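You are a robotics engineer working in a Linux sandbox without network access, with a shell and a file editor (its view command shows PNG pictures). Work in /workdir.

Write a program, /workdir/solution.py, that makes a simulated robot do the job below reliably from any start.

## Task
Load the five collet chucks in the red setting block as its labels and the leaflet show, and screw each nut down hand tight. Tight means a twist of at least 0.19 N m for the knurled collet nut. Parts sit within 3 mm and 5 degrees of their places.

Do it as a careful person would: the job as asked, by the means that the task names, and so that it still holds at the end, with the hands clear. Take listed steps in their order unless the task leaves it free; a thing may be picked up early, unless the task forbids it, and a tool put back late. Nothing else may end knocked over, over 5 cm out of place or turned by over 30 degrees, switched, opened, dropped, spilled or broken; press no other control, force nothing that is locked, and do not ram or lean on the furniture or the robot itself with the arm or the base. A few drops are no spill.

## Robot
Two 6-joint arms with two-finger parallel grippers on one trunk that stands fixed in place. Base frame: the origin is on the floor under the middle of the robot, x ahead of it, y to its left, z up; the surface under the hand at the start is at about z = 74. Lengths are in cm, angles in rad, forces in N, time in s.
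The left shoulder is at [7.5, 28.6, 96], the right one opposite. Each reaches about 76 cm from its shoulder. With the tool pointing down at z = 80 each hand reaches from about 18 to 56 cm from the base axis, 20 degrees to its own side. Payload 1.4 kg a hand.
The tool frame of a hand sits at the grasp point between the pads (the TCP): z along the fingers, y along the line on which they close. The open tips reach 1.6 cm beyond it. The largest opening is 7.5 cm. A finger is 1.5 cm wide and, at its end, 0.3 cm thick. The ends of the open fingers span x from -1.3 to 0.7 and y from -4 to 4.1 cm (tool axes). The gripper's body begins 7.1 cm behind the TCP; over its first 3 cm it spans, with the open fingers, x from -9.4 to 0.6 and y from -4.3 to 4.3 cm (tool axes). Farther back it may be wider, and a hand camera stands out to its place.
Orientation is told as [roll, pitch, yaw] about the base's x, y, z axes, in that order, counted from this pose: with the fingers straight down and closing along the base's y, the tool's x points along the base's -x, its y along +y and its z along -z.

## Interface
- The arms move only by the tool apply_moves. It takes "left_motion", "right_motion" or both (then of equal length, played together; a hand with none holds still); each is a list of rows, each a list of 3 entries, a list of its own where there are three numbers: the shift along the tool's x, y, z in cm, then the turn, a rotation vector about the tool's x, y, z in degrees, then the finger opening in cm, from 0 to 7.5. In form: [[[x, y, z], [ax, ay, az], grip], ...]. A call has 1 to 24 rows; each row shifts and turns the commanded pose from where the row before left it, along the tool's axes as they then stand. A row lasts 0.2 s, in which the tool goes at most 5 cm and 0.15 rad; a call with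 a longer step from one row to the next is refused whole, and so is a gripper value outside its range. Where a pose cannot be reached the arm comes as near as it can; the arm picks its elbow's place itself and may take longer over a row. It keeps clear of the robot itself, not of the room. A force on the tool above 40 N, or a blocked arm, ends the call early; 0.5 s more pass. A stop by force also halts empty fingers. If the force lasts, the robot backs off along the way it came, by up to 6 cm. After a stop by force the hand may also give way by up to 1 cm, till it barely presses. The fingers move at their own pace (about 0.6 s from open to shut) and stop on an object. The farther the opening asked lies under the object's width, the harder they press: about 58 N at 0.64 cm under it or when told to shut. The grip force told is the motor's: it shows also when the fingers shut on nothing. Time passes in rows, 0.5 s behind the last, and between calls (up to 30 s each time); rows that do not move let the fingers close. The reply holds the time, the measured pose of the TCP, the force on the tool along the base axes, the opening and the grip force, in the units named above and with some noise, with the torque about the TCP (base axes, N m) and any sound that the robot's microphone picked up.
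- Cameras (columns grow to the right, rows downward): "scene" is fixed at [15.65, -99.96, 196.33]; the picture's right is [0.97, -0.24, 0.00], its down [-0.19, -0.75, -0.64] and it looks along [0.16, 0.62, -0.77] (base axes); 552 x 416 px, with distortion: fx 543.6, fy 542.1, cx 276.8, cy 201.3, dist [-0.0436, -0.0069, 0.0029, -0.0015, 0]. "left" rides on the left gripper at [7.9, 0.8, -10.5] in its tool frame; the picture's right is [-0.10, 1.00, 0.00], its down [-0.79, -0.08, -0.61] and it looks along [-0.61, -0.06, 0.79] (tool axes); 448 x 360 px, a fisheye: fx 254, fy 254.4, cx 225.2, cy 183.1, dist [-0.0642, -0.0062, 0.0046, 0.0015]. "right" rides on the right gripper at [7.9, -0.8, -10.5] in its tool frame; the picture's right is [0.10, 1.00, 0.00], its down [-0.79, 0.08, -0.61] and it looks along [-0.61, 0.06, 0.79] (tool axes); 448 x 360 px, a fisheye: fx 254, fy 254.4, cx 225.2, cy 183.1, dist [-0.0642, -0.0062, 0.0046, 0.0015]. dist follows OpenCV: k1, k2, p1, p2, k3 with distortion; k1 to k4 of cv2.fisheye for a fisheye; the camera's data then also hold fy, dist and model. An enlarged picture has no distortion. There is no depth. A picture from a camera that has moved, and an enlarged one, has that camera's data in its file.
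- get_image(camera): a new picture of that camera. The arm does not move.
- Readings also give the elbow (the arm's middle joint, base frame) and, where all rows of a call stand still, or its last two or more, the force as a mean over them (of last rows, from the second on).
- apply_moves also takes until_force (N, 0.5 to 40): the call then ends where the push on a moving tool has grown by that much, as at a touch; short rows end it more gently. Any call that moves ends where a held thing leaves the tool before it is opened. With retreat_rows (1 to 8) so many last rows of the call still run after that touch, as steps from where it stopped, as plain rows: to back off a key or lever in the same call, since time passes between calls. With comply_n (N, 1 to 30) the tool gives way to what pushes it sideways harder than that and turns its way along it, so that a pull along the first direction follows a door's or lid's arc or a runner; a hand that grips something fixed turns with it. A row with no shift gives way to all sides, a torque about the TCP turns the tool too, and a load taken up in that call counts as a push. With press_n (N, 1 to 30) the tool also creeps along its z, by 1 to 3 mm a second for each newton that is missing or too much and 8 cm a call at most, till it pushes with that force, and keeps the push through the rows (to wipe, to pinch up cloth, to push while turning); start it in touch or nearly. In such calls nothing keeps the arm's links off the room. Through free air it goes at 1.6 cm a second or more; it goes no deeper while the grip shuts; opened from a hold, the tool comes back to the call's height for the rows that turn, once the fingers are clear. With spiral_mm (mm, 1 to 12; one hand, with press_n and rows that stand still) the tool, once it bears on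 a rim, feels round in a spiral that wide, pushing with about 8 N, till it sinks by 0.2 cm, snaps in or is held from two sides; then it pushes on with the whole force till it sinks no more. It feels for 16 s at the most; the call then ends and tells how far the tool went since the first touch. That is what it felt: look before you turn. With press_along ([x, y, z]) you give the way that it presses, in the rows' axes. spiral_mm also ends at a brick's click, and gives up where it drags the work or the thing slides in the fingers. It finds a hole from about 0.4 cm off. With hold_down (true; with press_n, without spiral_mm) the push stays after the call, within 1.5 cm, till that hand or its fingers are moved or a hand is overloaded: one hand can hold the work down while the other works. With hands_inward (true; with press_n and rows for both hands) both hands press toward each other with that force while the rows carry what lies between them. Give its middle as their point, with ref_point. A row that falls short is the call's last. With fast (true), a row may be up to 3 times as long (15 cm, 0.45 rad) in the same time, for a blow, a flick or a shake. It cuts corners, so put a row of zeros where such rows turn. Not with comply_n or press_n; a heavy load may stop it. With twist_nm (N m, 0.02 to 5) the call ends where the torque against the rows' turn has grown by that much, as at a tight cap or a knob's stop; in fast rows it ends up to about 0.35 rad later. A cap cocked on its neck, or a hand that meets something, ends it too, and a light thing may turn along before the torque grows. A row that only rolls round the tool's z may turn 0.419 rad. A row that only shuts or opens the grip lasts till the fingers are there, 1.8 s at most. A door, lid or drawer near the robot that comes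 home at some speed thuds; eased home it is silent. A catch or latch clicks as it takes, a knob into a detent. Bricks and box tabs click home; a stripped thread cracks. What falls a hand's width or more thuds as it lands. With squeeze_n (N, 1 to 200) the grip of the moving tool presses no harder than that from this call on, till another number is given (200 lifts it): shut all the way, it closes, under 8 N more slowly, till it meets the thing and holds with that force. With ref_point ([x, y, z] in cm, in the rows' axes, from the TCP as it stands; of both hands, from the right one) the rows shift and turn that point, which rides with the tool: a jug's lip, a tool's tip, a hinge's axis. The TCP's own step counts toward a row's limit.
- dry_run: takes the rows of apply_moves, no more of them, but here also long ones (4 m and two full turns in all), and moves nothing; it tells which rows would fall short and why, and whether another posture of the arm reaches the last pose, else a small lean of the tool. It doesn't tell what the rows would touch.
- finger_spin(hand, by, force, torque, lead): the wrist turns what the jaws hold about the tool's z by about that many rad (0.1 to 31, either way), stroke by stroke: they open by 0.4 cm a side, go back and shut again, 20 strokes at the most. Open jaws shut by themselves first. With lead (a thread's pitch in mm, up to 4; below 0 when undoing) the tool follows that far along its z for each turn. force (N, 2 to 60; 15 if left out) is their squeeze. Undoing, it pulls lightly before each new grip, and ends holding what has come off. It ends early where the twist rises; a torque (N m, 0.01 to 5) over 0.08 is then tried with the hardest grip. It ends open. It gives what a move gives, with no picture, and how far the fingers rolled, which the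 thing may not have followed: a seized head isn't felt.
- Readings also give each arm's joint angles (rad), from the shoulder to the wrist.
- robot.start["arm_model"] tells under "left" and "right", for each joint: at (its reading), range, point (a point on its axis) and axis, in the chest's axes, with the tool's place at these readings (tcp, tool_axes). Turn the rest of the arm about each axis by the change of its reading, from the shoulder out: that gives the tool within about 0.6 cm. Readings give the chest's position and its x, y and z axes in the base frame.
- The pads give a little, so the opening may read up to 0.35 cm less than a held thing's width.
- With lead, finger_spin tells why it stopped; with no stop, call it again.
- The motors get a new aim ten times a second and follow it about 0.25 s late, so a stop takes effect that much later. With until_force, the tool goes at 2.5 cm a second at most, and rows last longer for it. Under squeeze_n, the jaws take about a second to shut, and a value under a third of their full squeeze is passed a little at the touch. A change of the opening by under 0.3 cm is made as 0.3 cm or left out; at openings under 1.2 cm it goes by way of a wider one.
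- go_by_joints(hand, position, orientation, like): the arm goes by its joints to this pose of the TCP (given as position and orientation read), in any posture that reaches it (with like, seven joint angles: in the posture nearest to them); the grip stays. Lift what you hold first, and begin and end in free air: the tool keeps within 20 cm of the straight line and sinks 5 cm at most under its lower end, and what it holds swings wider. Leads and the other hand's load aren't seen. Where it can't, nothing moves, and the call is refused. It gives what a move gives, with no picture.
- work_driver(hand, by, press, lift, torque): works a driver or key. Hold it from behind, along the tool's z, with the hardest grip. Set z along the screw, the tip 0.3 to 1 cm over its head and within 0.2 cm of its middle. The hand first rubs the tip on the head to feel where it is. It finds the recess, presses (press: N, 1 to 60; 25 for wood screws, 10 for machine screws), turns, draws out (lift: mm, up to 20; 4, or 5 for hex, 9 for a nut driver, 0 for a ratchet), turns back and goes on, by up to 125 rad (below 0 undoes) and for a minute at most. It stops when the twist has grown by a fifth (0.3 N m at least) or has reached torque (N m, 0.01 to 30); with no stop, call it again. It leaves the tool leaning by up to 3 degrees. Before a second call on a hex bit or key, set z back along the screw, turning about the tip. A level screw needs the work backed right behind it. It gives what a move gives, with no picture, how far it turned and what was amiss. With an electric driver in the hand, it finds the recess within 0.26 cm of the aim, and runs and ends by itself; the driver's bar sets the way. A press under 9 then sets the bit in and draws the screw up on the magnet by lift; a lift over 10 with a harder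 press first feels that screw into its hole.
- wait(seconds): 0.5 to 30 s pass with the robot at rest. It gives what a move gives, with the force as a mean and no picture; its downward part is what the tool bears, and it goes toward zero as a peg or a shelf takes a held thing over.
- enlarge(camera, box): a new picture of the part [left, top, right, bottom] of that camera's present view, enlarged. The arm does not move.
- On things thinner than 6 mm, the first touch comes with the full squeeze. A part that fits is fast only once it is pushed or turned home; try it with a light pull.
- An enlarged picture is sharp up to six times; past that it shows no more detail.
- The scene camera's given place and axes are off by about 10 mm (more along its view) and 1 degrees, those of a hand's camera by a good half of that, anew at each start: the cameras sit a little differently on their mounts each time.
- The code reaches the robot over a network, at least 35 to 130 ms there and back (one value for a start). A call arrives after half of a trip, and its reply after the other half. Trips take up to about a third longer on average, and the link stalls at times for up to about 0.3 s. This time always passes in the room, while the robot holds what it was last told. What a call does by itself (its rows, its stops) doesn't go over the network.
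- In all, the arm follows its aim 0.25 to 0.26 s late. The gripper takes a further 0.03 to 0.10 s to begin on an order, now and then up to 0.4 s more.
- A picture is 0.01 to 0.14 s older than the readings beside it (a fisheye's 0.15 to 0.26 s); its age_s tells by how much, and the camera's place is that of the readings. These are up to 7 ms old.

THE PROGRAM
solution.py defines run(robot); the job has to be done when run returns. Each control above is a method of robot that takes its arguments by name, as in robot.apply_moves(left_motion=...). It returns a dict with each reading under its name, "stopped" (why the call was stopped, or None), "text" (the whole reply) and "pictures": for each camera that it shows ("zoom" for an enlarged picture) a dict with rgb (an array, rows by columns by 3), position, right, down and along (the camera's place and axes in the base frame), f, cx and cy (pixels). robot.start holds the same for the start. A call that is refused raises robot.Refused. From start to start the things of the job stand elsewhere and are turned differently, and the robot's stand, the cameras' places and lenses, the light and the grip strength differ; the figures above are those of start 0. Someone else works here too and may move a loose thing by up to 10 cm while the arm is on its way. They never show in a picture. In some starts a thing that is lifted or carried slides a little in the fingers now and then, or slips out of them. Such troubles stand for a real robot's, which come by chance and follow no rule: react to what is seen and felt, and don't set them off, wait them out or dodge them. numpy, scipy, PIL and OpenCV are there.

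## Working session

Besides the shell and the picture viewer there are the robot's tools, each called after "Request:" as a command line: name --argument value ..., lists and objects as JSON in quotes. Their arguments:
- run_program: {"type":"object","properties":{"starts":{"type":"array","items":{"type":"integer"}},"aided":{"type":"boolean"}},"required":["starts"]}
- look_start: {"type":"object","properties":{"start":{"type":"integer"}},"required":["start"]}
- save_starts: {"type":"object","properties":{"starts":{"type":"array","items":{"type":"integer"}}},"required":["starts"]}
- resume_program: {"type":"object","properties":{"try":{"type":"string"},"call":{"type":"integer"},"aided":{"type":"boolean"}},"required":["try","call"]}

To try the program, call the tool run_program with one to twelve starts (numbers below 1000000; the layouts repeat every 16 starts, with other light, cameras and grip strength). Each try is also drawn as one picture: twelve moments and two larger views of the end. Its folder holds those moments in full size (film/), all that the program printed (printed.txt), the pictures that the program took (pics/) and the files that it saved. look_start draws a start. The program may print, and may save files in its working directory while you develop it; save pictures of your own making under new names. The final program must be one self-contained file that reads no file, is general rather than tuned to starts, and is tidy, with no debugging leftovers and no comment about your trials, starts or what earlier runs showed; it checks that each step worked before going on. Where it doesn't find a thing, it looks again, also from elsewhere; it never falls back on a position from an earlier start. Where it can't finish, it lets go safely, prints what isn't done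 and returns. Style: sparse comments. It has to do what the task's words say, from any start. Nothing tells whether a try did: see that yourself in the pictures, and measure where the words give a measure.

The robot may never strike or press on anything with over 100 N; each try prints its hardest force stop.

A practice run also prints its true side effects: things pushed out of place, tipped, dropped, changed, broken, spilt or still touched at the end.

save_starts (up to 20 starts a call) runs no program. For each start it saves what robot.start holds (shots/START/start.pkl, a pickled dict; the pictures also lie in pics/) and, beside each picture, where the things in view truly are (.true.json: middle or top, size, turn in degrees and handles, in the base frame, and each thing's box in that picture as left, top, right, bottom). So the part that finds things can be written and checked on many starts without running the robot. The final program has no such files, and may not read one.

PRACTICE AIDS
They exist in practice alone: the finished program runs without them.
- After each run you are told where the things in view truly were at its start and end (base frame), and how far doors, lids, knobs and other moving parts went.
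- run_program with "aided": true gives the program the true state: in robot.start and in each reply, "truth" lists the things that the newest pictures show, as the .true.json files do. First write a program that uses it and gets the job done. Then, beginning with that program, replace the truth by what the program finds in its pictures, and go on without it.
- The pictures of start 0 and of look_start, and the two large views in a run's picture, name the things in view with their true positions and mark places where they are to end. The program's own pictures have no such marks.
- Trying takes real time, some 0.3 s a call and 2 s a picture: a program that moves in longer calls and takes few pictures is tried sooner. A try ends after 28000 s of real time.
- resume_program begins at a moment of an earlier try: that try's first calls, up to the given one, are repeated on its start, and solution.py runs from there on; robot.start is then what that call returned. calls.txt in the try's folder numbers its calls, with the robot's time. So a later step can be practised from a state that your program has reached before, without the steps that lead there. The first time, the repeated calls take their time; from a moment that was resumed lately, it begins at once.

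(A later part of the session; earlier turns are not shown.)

View /tmp/a.png

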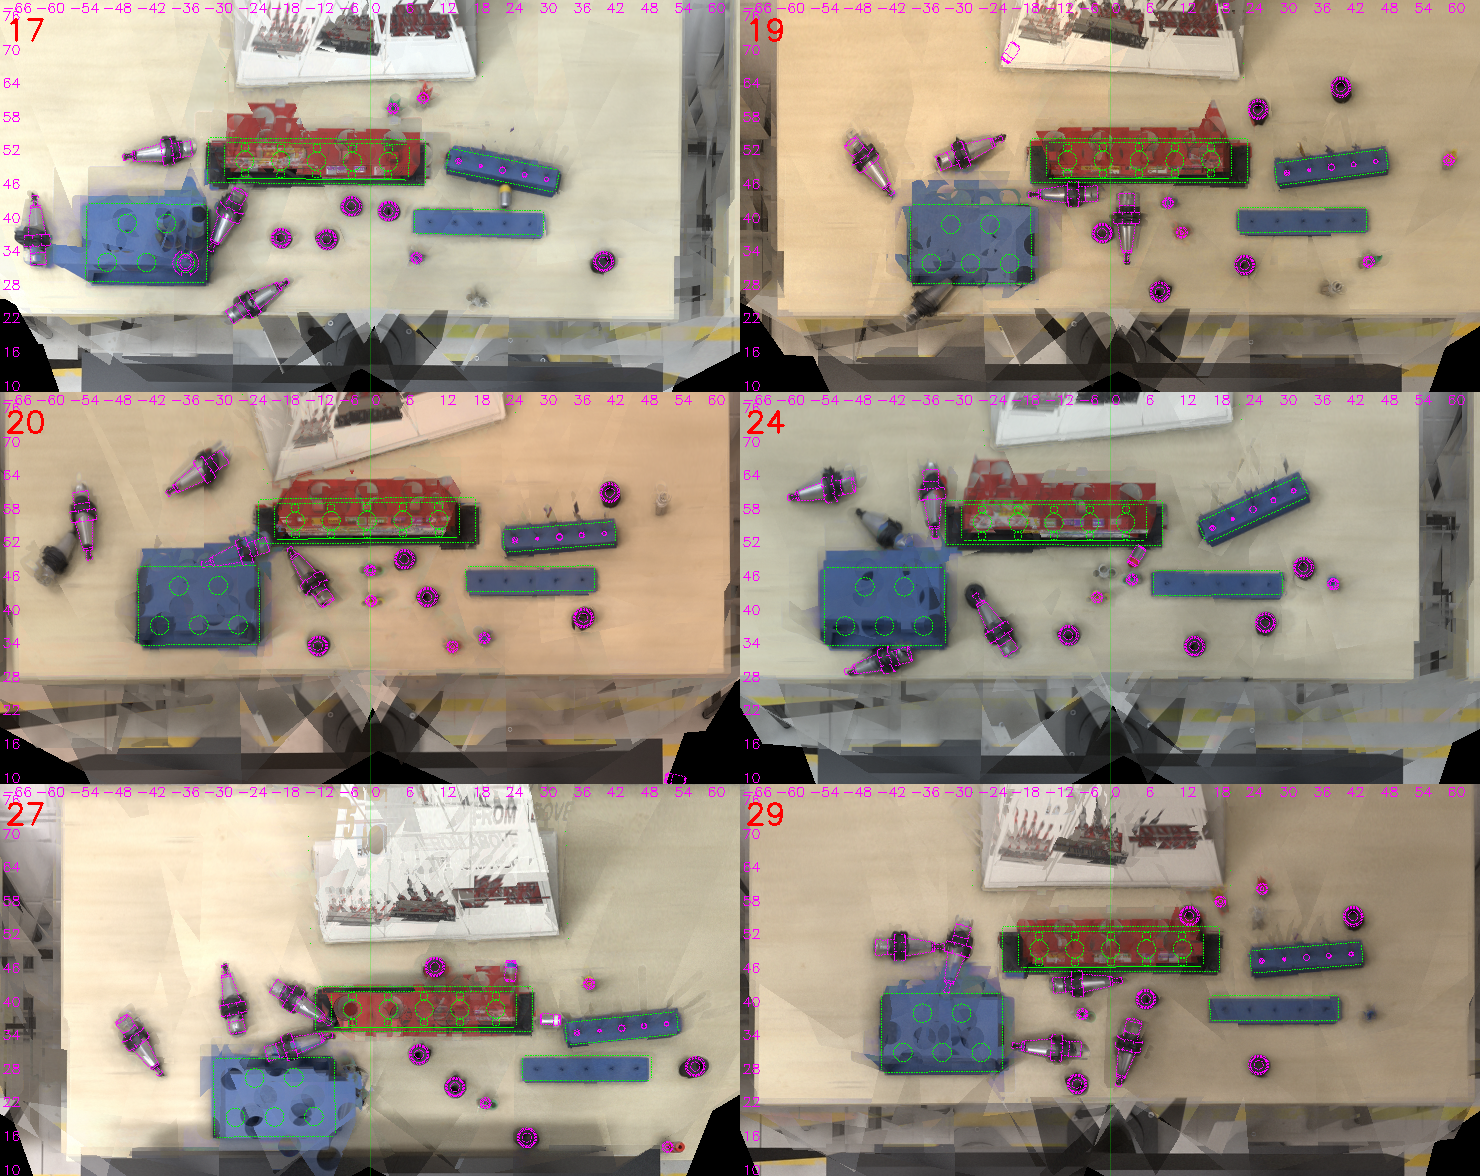

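```bash
cd /workdir; wc -l dev/src/*.py dev/*.py
```

```text
   107 dev/src/00_head.py
   128 dev/src/10_arm.py
    57 dev/src/20_view.py
   149 dev/src/22_shape.py
    54 dev/src/24_parts.py
    72 dev/src/26_hand.py
   192 dev/src/30_calib.py
   114 dev/src/35_fit.py
   322 dev/src/40_find.py
   131 dev/src/45_plan.py
    95 dev/src/50_body.py
    17 dev/src/60_survey.py
    78 dev/src/65_hands.py
    96 dev/src/70_handle.py
     6 dev/build.py
    44 dev/fitk.py
    34 dev/fitk2.py
     7 dev/g1.py
    14 dev/g2.py
    24 dev/g3.py
    54 dev/g4.py
    19 dev/g5.py
   103 dev/harness.py
    47 dev/kin0.py
    18 dev/linkfit.py
    10 dev/m.py
    39 dev/mock.py
    57 dev/pick_survey.py
    10 dev/prep.py
     3 dev/q.py
    99 dev/sfm.py
  1717 dev/sol.py
    10 dev/t_cal.py
    23 dev/t_find.py
    33 dev/t_plan.py
     3 dev/top.py
    89 dev/util.py
    36 dev/x_common.py
    30 dev/x_data.py
    32 dev/x_fine.py
    56 dev/x_geo.py
    95 dev/x_phys1.py
    68 dev/x_phys2.py
    21 dev/x_survey.py
  4413 total
```

```bash
cd /workdir/dev/src; cat 00_head.py 10_arm.py 20_view.py 22_shape.py
```

```text
"""Loads five collet chucks in the setting block: chucks, collets, cutters, then nuts. Units: cm, rad, N."""
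import copy
import functools
import itertools
from dataclasses import dataclass

import cv2
import numpy as np
import scipy.sparse as sparse
from scipy import ndimage
from scipy.sparse.csgraph import dijkstra
from scipy.spatial.transform import Rotation

cv2.setNumThreads(1)
X, Y, Z = np.eye(3)
DOWN = np.diag([-1.0, 1.0, -1.0])


class Trouble(Exception):
    """A step did not work out."""


# ---------------------------------------------------------------- geometry

def norm(v):
    return np.sqrt(np.einsum("...i,...i", v, v))


def unit(v):
    v = np.asarray(v, float)
    return v / (norm(v)[..., None] + 1e-12)


def skew(v):
    v = np.asarray(v, float)
    k = np.zeros(v.shape[:-1] + (3, 3))
    k[..., 0, 1], k[..., 0, 2], k[..., 1, 2] = -v[..., 2], v[..., 1], -v[..., 0]
    return k - np.swapaxes(k, -1, -2)


def turn(v):
    v = np.asarray(v, float)
    a = norm(v)[..., None, None]
    k = skew(unit(v))
    return np.eye(3) + np.sin(a) * k + (1 - np.cos(a)) * (k @ k)


def about(axis, angle):
    return turn(np.multiply.outer(angle, axis))


def turn_vector(rot):
    return Rotation.from_matrix(rot).as_rotvec()


def turn_between(a, b):
    c = np.cross(a, b)
    return turn(unit(c) * np.arctan2(norm(c), np.dot(a, b)))


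def frame(rot=np.eye(3), pos=(0, 0, 0)):
    rot, pos = np.asarray(rot, float), np.asarray(pos, float)
    m = np.zeros(np.broadcast_shapes(rot.shape[:-2], pos.shape[:-1]) + (4, 4))
    m[..., :3, :3], m[..., :3, 3], m[..., 3, 3] = rot, pos, 1
    return m


def inverse(m):
    rot = np.swapaxes(m[..., :3, :3], -1, -2)
    return frame(rot, -(rot @ m[..., :3, 3:])[..., 0])


def carry(m, points):
    return np.asarray(points, float) @ np.swapaxes(m[..., :3, :3], -1, -2) + m[..., None, :3, 3]


def shifted(m, by):
    return frame(m[..., :3, :3], m[..., :3, 3] + by)


def swung(m, rot, centre):
    return frame(rot, centre - rot @ centre) @ m


def nudge(v):
    return frame(turn(v[3:]), v[:3])


def gap(a, b):
    off = inverse(a) @ b
    return np.r_[off[:3, 3], turn_vector(off[:3, :3])]


def blend(a, b, steps):
    t = np.linspace(0, 1, steps + 1)[1:, None]
    rot = a[:3, :3] @ turn(t * turn_vector(a[:3, :3].T @ b[:3, :3]))
    return frame(rot, a[:3, 3] + t * (b[:3, 3] - a[:3, 3]))


def wrap(angle, period=2 * np.pi):
    return (angle + period / 2) % period - period / 2


def heading(v):
    return np.arctan2(v[..., 1], v[..., 0])


# ---------------------------------------------------------------- arm model

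UPPER, FORE, WRIST, BEND = 26.4, 25.214, 7.407, 0.2405
TIP = np.array([4.4, 0.0, 16.62])
LOW = np.array([-2.5, -1.53, BEND + 0.2, -1.535, -1.535, -2.059])
HIGH = np.array([2.5, 2.05, 3.05, 1.535, 1.535, 2.059])
PLAY = np.radians([0.125, 0, 0, 0, 0.055, 0.027])
SAG = np.radians([0, 0.053, 0.045, 0.62, 1.15, 0])
YIELD = np.radians([0.9, 0.85, 1.03, 6.3, 6.9, 7.4])
LEAN = nudge(np.array([0, 0, 0.2, 0, -0.013, 0]))
MASSES = (1.25, 0.85, 0.45, 0.35, 0.5)


class Arm:
    """Kinematics of one arm, and what has been learnt about the errors of its readings."""

    def __init__(self, name, start):
        self.name, self.side = name, 1 if name == "left" else -1
        self.given_root = frame(pos=(6.0, 30.0 * self.side, 96.0))
        self.root = self.given_root @ LEAN
        self.offsets, self.play, self.sag = np.zeros(6), np.zeros(6), SAG.copy()
        self.read = self.pose_in(start)
        self.given_mount = inverse(self.read) @ camera_pose(start["pictures"][name])
        self.mount = self.given_mount.copy()
        self.joints = self.joints_read(self.read)
        self.width, self.grip = start[name + "_width"], 7.5
        self.load, self.hold = None, frame()
        self.weight, self.lever = 0.0, np.zeros(3)
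        self.aim = self.joints

    def pose_in(self, reply):
        rot = Rotation.from_euler("xyz", reply[self.name + "_orientation"]).as_matrix()
        return frame(rot @ DOWN, reply[self.name + "_position"])

    def chain(self, q):
        """Points on the six joints, their axes and the tool's pose."""
        q0, q1, q2, q3, q4, q5 = np.moveaxis(q, -1, 0)
        yaw = self.root[:3, :3] @ about(Z, q0)
        out, side, up = np.moveaxis(yaw, -1, 0)

        def link(pitch):
            return np.sin(pitch)[..., None] * out + np.cos(pitch)[..., None] * up

        p1 = self.root[:3, 3] + 2 * out
        p2 = p1 + UPPER * link(q1)
        p3 = p2 + FORE * link(q1 + q2 - BEND)
        p4 = p3 + WRIST * link(q1 + q2 + q3)
        wrist = yaw @ about(Y, q1 + q2 + q3)
        rot = wrist @ about(X, -q4) @ about(Z, q5)
        points = np.stack([p1 - 2 * out, p1, p2, p3, p4, p4], -2)
        axes = np.stack([up, side, side, side, -wrist[..., 0], rot[..., 2]], -2)
        return points, axes, frame(rot, p4 + rot @ TIP)

    def forward(self, q):
        return self.chain(q)[2]

    def inverse(self, pose):
        """Joint angles for a pose, and their least distance from a limit (below 0: out of reach)."""
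        pose = inverse(self.root) @ pose
        rot = pose[..., :3, :3]
        w = pose[..., :3, 3] - rot @ TIP
        q0 = heading(w)
        m = about(Z, -q0) @ rot
        q4 = np.arcsin(np.clip(m[..., 1, 2], -1, 1))
        pitch = np.arctan2(m[..., 0, 2], m[..., 2, 2]) % (2 * np.pi)
        r = norm(w[..., :2]) - 2 - WRIST * np.sin(pitch)
        z = w[..., 2] - WRIST * np.cos(pitch)
        c = (r * r + z * z - UPPER ** 2 - FORE ** 2) / (2 * UPPER * FORE)
        elbow = np.arccos(np.clip(c, -1, 1))
        q1 = np.arctan2(r, z) - np.arctan2(FORE * np.sin(elbow), UPPER + FORE * np.cos(elbow))
        q = np.stack([q0, q1, elbow + BEND, pitch - q1 - elbow - BEND, q4, np.arctan2(m[..., 1, 0], m[..., 1, 1])], -1)
        return q, self.room(q)

    def joints_read(self, pose):
        return self.inverse(self.root @ inverse(self.given_root) @ pose)[0]

    def room(self, q):
        q = q - self.offsets
        return np.minimum(q - LOW, HIGH - q).min(-1)

    def torques(self, q):
        p, axes, tool = self.chain(q)
        centres = [(p[..., k, :] + p[..., k + 1, :]) / 2 for k in (1, 2, 3)]
        centres += [p[..., 4, :] + d * tool[..., :3, 2] for d in (3, 8)]
        total = np.zeros(np.shape(q))
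        for k, (centre, mass) in enumerate(zip(centres, MASSES)):
            moment = (np.cross(centre[..., None, :] - p, -0.0981 * mass * Z) * axes).sum(-1)
            total[..., :k + 2] += moment[..., :k + 2]
        return total

    def leverage(self, q):
        """Joint torques for each newton that hangs from the point lever of the tool."""
        p, axes, tool = self.chain(q)
        return (np.cross(carry(tool, [self.lever]) - p, -0.01 * Z) * axes).sum(-1)

    def bias(self, q):
        return self.offsets + self.sag * (self.torques(q) + (self.weight and self.weight * self.leverage(q)))

    def follow(self, q):
        self.play = np.clip(self.play - (q - self.joints), -PLAY, PLAY)
        self.joints = q

    def true_joints(self, q=None, play=None):
        q, play = (self.joints, self.play) if q is None else (q, play)
        return q + self.bias(q) + play

    @property
    def tool(self):
        return self.forward(self.true_joints())

    def camera(self, q=None, play=None):
        return self.forward(self.true_joints(q, play)) @ self.mount

    def commands(self, q, weight, fresh):
        """Commands that take the soft joints through these true angles, and the readings that go with them.

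        The weight borne changes to this one on the way. With fresh, what the last command was off by fades out.
        """
        t = np.linspace(0, 1, len(q))[:, None]
        borne = self.leverage(q) * (self.weight + t * (weight - self.weight))
        readings = q - self.offsets - self.sag * (self.torques(q) + borne) - self.play
        aims = readings - YIELD * borne
        return aims + (self.aim - aims[0]) * (1 - fresh * t), readings

    def assume_free(self):
        self.aim = self.joints - YIELD * self.weight * self.leverage(self.joints)


# ---------------------------------------------------------------- pictures

def camera_pose(picture):
    u, _, vt = np.linalg.svd(np.array([picture["right"], picture["down"], picture["along"]], float).T)
    return frame(u @ vt, picture["position"])


class View:
    """An enlarged picture of a hand's camera, with the best known pose of that camera."""

    def __init__(self, picture, arm):
        self.rgb, self.f = np.ascontiguousarray(picture["rgb"]), float(picture["f"])
        self.centre = np.array([picture["cx"], picture["cy"]], float) - 0.5
        self.size = np.array(self.rgb.shape[1::-1])
        self.arm, self.width = arm, arm.width
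        self.joints = arm.joints_read(camera_pose(picture) @ inverse(arm.given_mount))
        self.play = arm.play.copy()
        self.pose = arm.camera(self.joints, self.play)
        self.fingers = finger_things(arm.tool, arm.width)

    @property
    def eye(self):
        return self.pose[:3, 3]

    @property
    def tool(self):
        return self.pose @ inverse(self.arm.mount)

    def project(self, points):
        c = (points - self.eye) @ self.pose[:3, :3]
        return c[..., :2] / np.maximum(c[..., 2:], 0.5) * self.f + self.centre

    def inside(self, uv, border=2):
        return ((uv >= border) & (uv <= self.size - 1 - border)).all(-1)

    def own_rays(self, uv):
        d = (np.asarray(uv, float) - self.centre) / self.f
        return unit(np.concatenate([d, np.ones(d.shape[:-1] + (1,))], -1))

    def rays(self, uv):
        return self.own_rays(uv) @ self.pose[:3, :3].T


def sample(image, uv):
    flat = np.ascontiguousarray(uv, np.float32).reshape(-1, 2)
    rows = np.resize(flat, (len(flat) // 1024 + 1, 1024, 2))
    out = cv2.remap(image, rows, None, cv2.INTER_LINEAR, borderMode=cv2.BORDER_REPLICATE)
    return out.reshape(-1, *image.shape[2:])[:len(flat)].reshape(uv.shape[:-1] + image.shape[2:])


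def fisheye_pixels(lens, rays):
    r = norm(rays[..., :2]) + 1e-9
    a = np.arctan2(r, rays[..., 2])
    bent = a * (1 + sum(k * a ** (2 * i + 2) for i, k in enumerate(lens["dist"])))
    return rays[..., :2] * (bent / r)[..., None] * [lens["f"], lens["fy"]] + [lens["cx"], lens["cy"]]


# ---------------------------------------------------------------- shapes

CUBE = np.array(list(itertools.product((-1, 1), repeat=3)))


def box_distance(p, box):
    x, y, z = np.moveaxis(abs(p - box[:3]) - box[3:], -1, 0)
    return np.sqrt(np.maximum(x, 0) ** 2 + np.maximum(y, 0) ** 2 + np.maximum(z, 0) ** 2) + np.minimum(np.maximum(np.maximum(x, y), z), 0)


def span(x, y, z):
    ends = np.array([(-a, a) if np.isscalar(a) else a for a in (x, y, z)], float)
    return np.r_[ends.mean(1), np.ptp(ends, axis=1) / 2]


def loop(corners):
    return list(zip(corners, corners[1:] + corners[:1]))


def rectangle(x, y, z, middle=(0, 0), trim=0.0):
    sides = np.array(loop([(middle[0] + i * x, middle[1] + j * y, z) for i, j in ((1, 1), (-1, 1), (-1, -1), (1, -1))]))
    inward = trim * unit(sides[:, 1] - sides[:, 0])
    return list(sides + np.stack([inward, -inward], 1))


class Shape:
    """A solid made of an outline of (z, r) turned about z, and boxes; rims (z, r, x, y) and lines show as edges."""
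    CELL, PAD = 0.04, 4.0

    def __init__(self, outline=(), boxes=(), cuts=(), rims=(), lines=(), flanks=None):
        self.outline, self.boxes, self.cuts = np.array(outline, float).reshape(-1, 2), list(boxes), list(cuts)
        self.rims = np.array([(tuple(rim) + (0, 0))[:4] for rim in rims], float).reshape(-1, 4)
        self.lines = np.array(lines, float).reshape(-1, 2, 3)
        pairs = np.stack([self.outline[:-1], self.outline[1:]], 1)
        self.flanks = pairs[pairs[:, 1, 0] - pairs[:, 0, 0] > 0.3] if flanks is None else np.array(flanks, float)
        hull = list(self.boxes)
        if len(self.outline):
            self.length, self.radius = self.outline.max(0)
            hull.append(span(self.radius, self.radius, (0, self.length)))
            cells = np.zeros((int((self.radius + self.PAD) / self.CELL), int((self.length + 2 * self.PAD) / self.CELL)), np.uint8)
            corners = np.vstack([self.outline, self.outline[[-1, 0]] * [1, 0]]) + [self.PAD, 0]
            cv2.fillPoly(cells, [np.int32(np.round(corners / self.CELL))], 1)
            self.table = self.CELL * (ndimage.distance_transform_edt(1 - cells) - ndimage.distance_transform_edt(cells) + cells)
        hull = np.array(hull)
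        self.hull = span(*np.stack([(hull[:, :3] - hull[:, 3:]).min(0), (hull[:, :3] + hull[:, 3:]).max(0)], 1))

    def distance(self, p):
        d = [box_distance(p, box) for box in self.boxes]
        if len(self.outline):
            at = np.stack([norm(p[..., :2]), p[..., 2] + self.PAD], -1) / self.CELL
            cell = np.clip(np.rint(at), 0, np.array(self.table.shape) - 1).astype(int)
            d.append(self.table[cell[..., 0], cell[..., 1]] + self.CELL * np.maximum(norm(at - cell) - 1, 0))
        d = np.min(d, axis=0)
        for cut in self.cuts:
            d = np.maximum(d, -box_distance(p, cut))
        return d

    def edges(self, eye, spacing):
        """Points on the edges that an eye at this place sees, and the edges' directions there."""
        lines, points, ways = list(self.lines), [], []
        for (z0, r0), (z1, r1) in self.flanks:
            cosine = (r0 + (r1 - r0) / (z1 - z0) * (eye[2] - z0)) / (norm(eye[:2]) + 1e-9)
            for side in (-1, 1) if abs(cosine) < 0.8 else ():
                out = about(Z, heading(eye) + side * np.arccos(cosine))[:, 0]
                lines.append((r0 * out + z0 * Z, r1 * out + z1 * Z))
        for a, b in lines:
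            count = int(norm(b - a) / spacing) + 1
            points.append(a + (np.arange(count)[:, None] + 0.5) / count * (b - a))
            ways.append(np.tile(unit(b - a), (count, 1)))
        for z, r, x, y in self.rims:
            rot = about(Z, np.linspace(0, 2 * np.pi, int(2 * np.pi * r / spacing) + 4, endpoint=False))
            points.append(rot[..., 0] * r + [x, y, z])
            ways.append(rot[..., 1])
        points, ways = np.vstack(points), np.vstack(ways)
        sight = unit(eye - points)
        steps = np.array([0.0, 0.12, 0.25, 0.45, 0.7, 1.1, 1.6, 2.3, 3.2, 4.5, 6.0])
        depth = self.distance(points[:, None] + steps[:, None] * sight[:, None])
        seen = (depth[:, 0] < 0.12) & (depth[:, 1:].min(1) > np.minimum(depth[:, 0], 0) - 0.03)
        seen &= norm(np.cross(ways, sight)) > 0.3
        return points[seen], ways[seen]


@dataclass(eq=False)
class Thing:
    kind: str
    shape: Shape
    pose: np.ndarray
    size: int = 0
    rating: float = 0.0

    @property
    def axis(self):
        return self.pose[:3, 2]

    @property
    def middle(self):
        return self.point(*self.shape.hull[:3])

    @property
    def corners(self):
        hull = self.shape.hull
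        return carry(self.pose, hull[:3] + hull[3:] * CUBE)

    @property
    def bounds(self):
        middle, half = self.middle, abs(self.pose[:3, :3]) @ self.shape.hull[3:]
        return middle - half, middle + half

    @property
    def foot(self):
        return self.pose[:3, 3]

    @property
    def upright(self):
        return self.axis[2] > 0.9

    def point(self, x, y, z):
        return self.pose[:3, :3] @ [x, y, z] + self.pose[:3, 3]

    def at(self, pose):
        return Thing(self.kind, self.shape, pose, self.size)

    def distance(self, points):
        return self.shape.distance((points - self.pose[:3, 3]) @ self.pose[:3, :3])

    def edges(self, eye, spacing):
        points, ways = self.shape.edges((eye - self.pose[:3, 3]) @ self.pose[:3, :3], spacing)
        return carry(self.pose, points), ways @ self.pose[:3, :3].T


def hidden(points, eye, blockers):
    """Which points an eye cannot see for the things in between."""
    out = np.zeros(len(points), bool)
    for thing in blockers:
        start, end = carry(inverse(thing.pose), points), carry(inverse(thing.pose), [eye])
        hull, run = thing.shape.hull, end - start + 1e-9
        cross = (np.stack([hull[:3] - hull[3:], hull[:3] + hull[3:]])[:, None] - start) / run
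        near, far = np.maximum(cross.min(0).max(1), 0.15 / norm(run)), np.minimum(cross.max(0).min(1), 1)
        todo = np.nonzero(~out & (near < far))[0]
        for _ in range(14):
            if not len(todo):
                break
            room = thing.shape.distance(start[todo] + near[todo, None] * run[todo])
            out[todo[room < 0.02]] = True
            near[todo] += np.maximum(room, 0.12) / norm(run[todo])
            todo = todo[(room >= 0.02) & (near[todo] < far[todo])]
    return out
```

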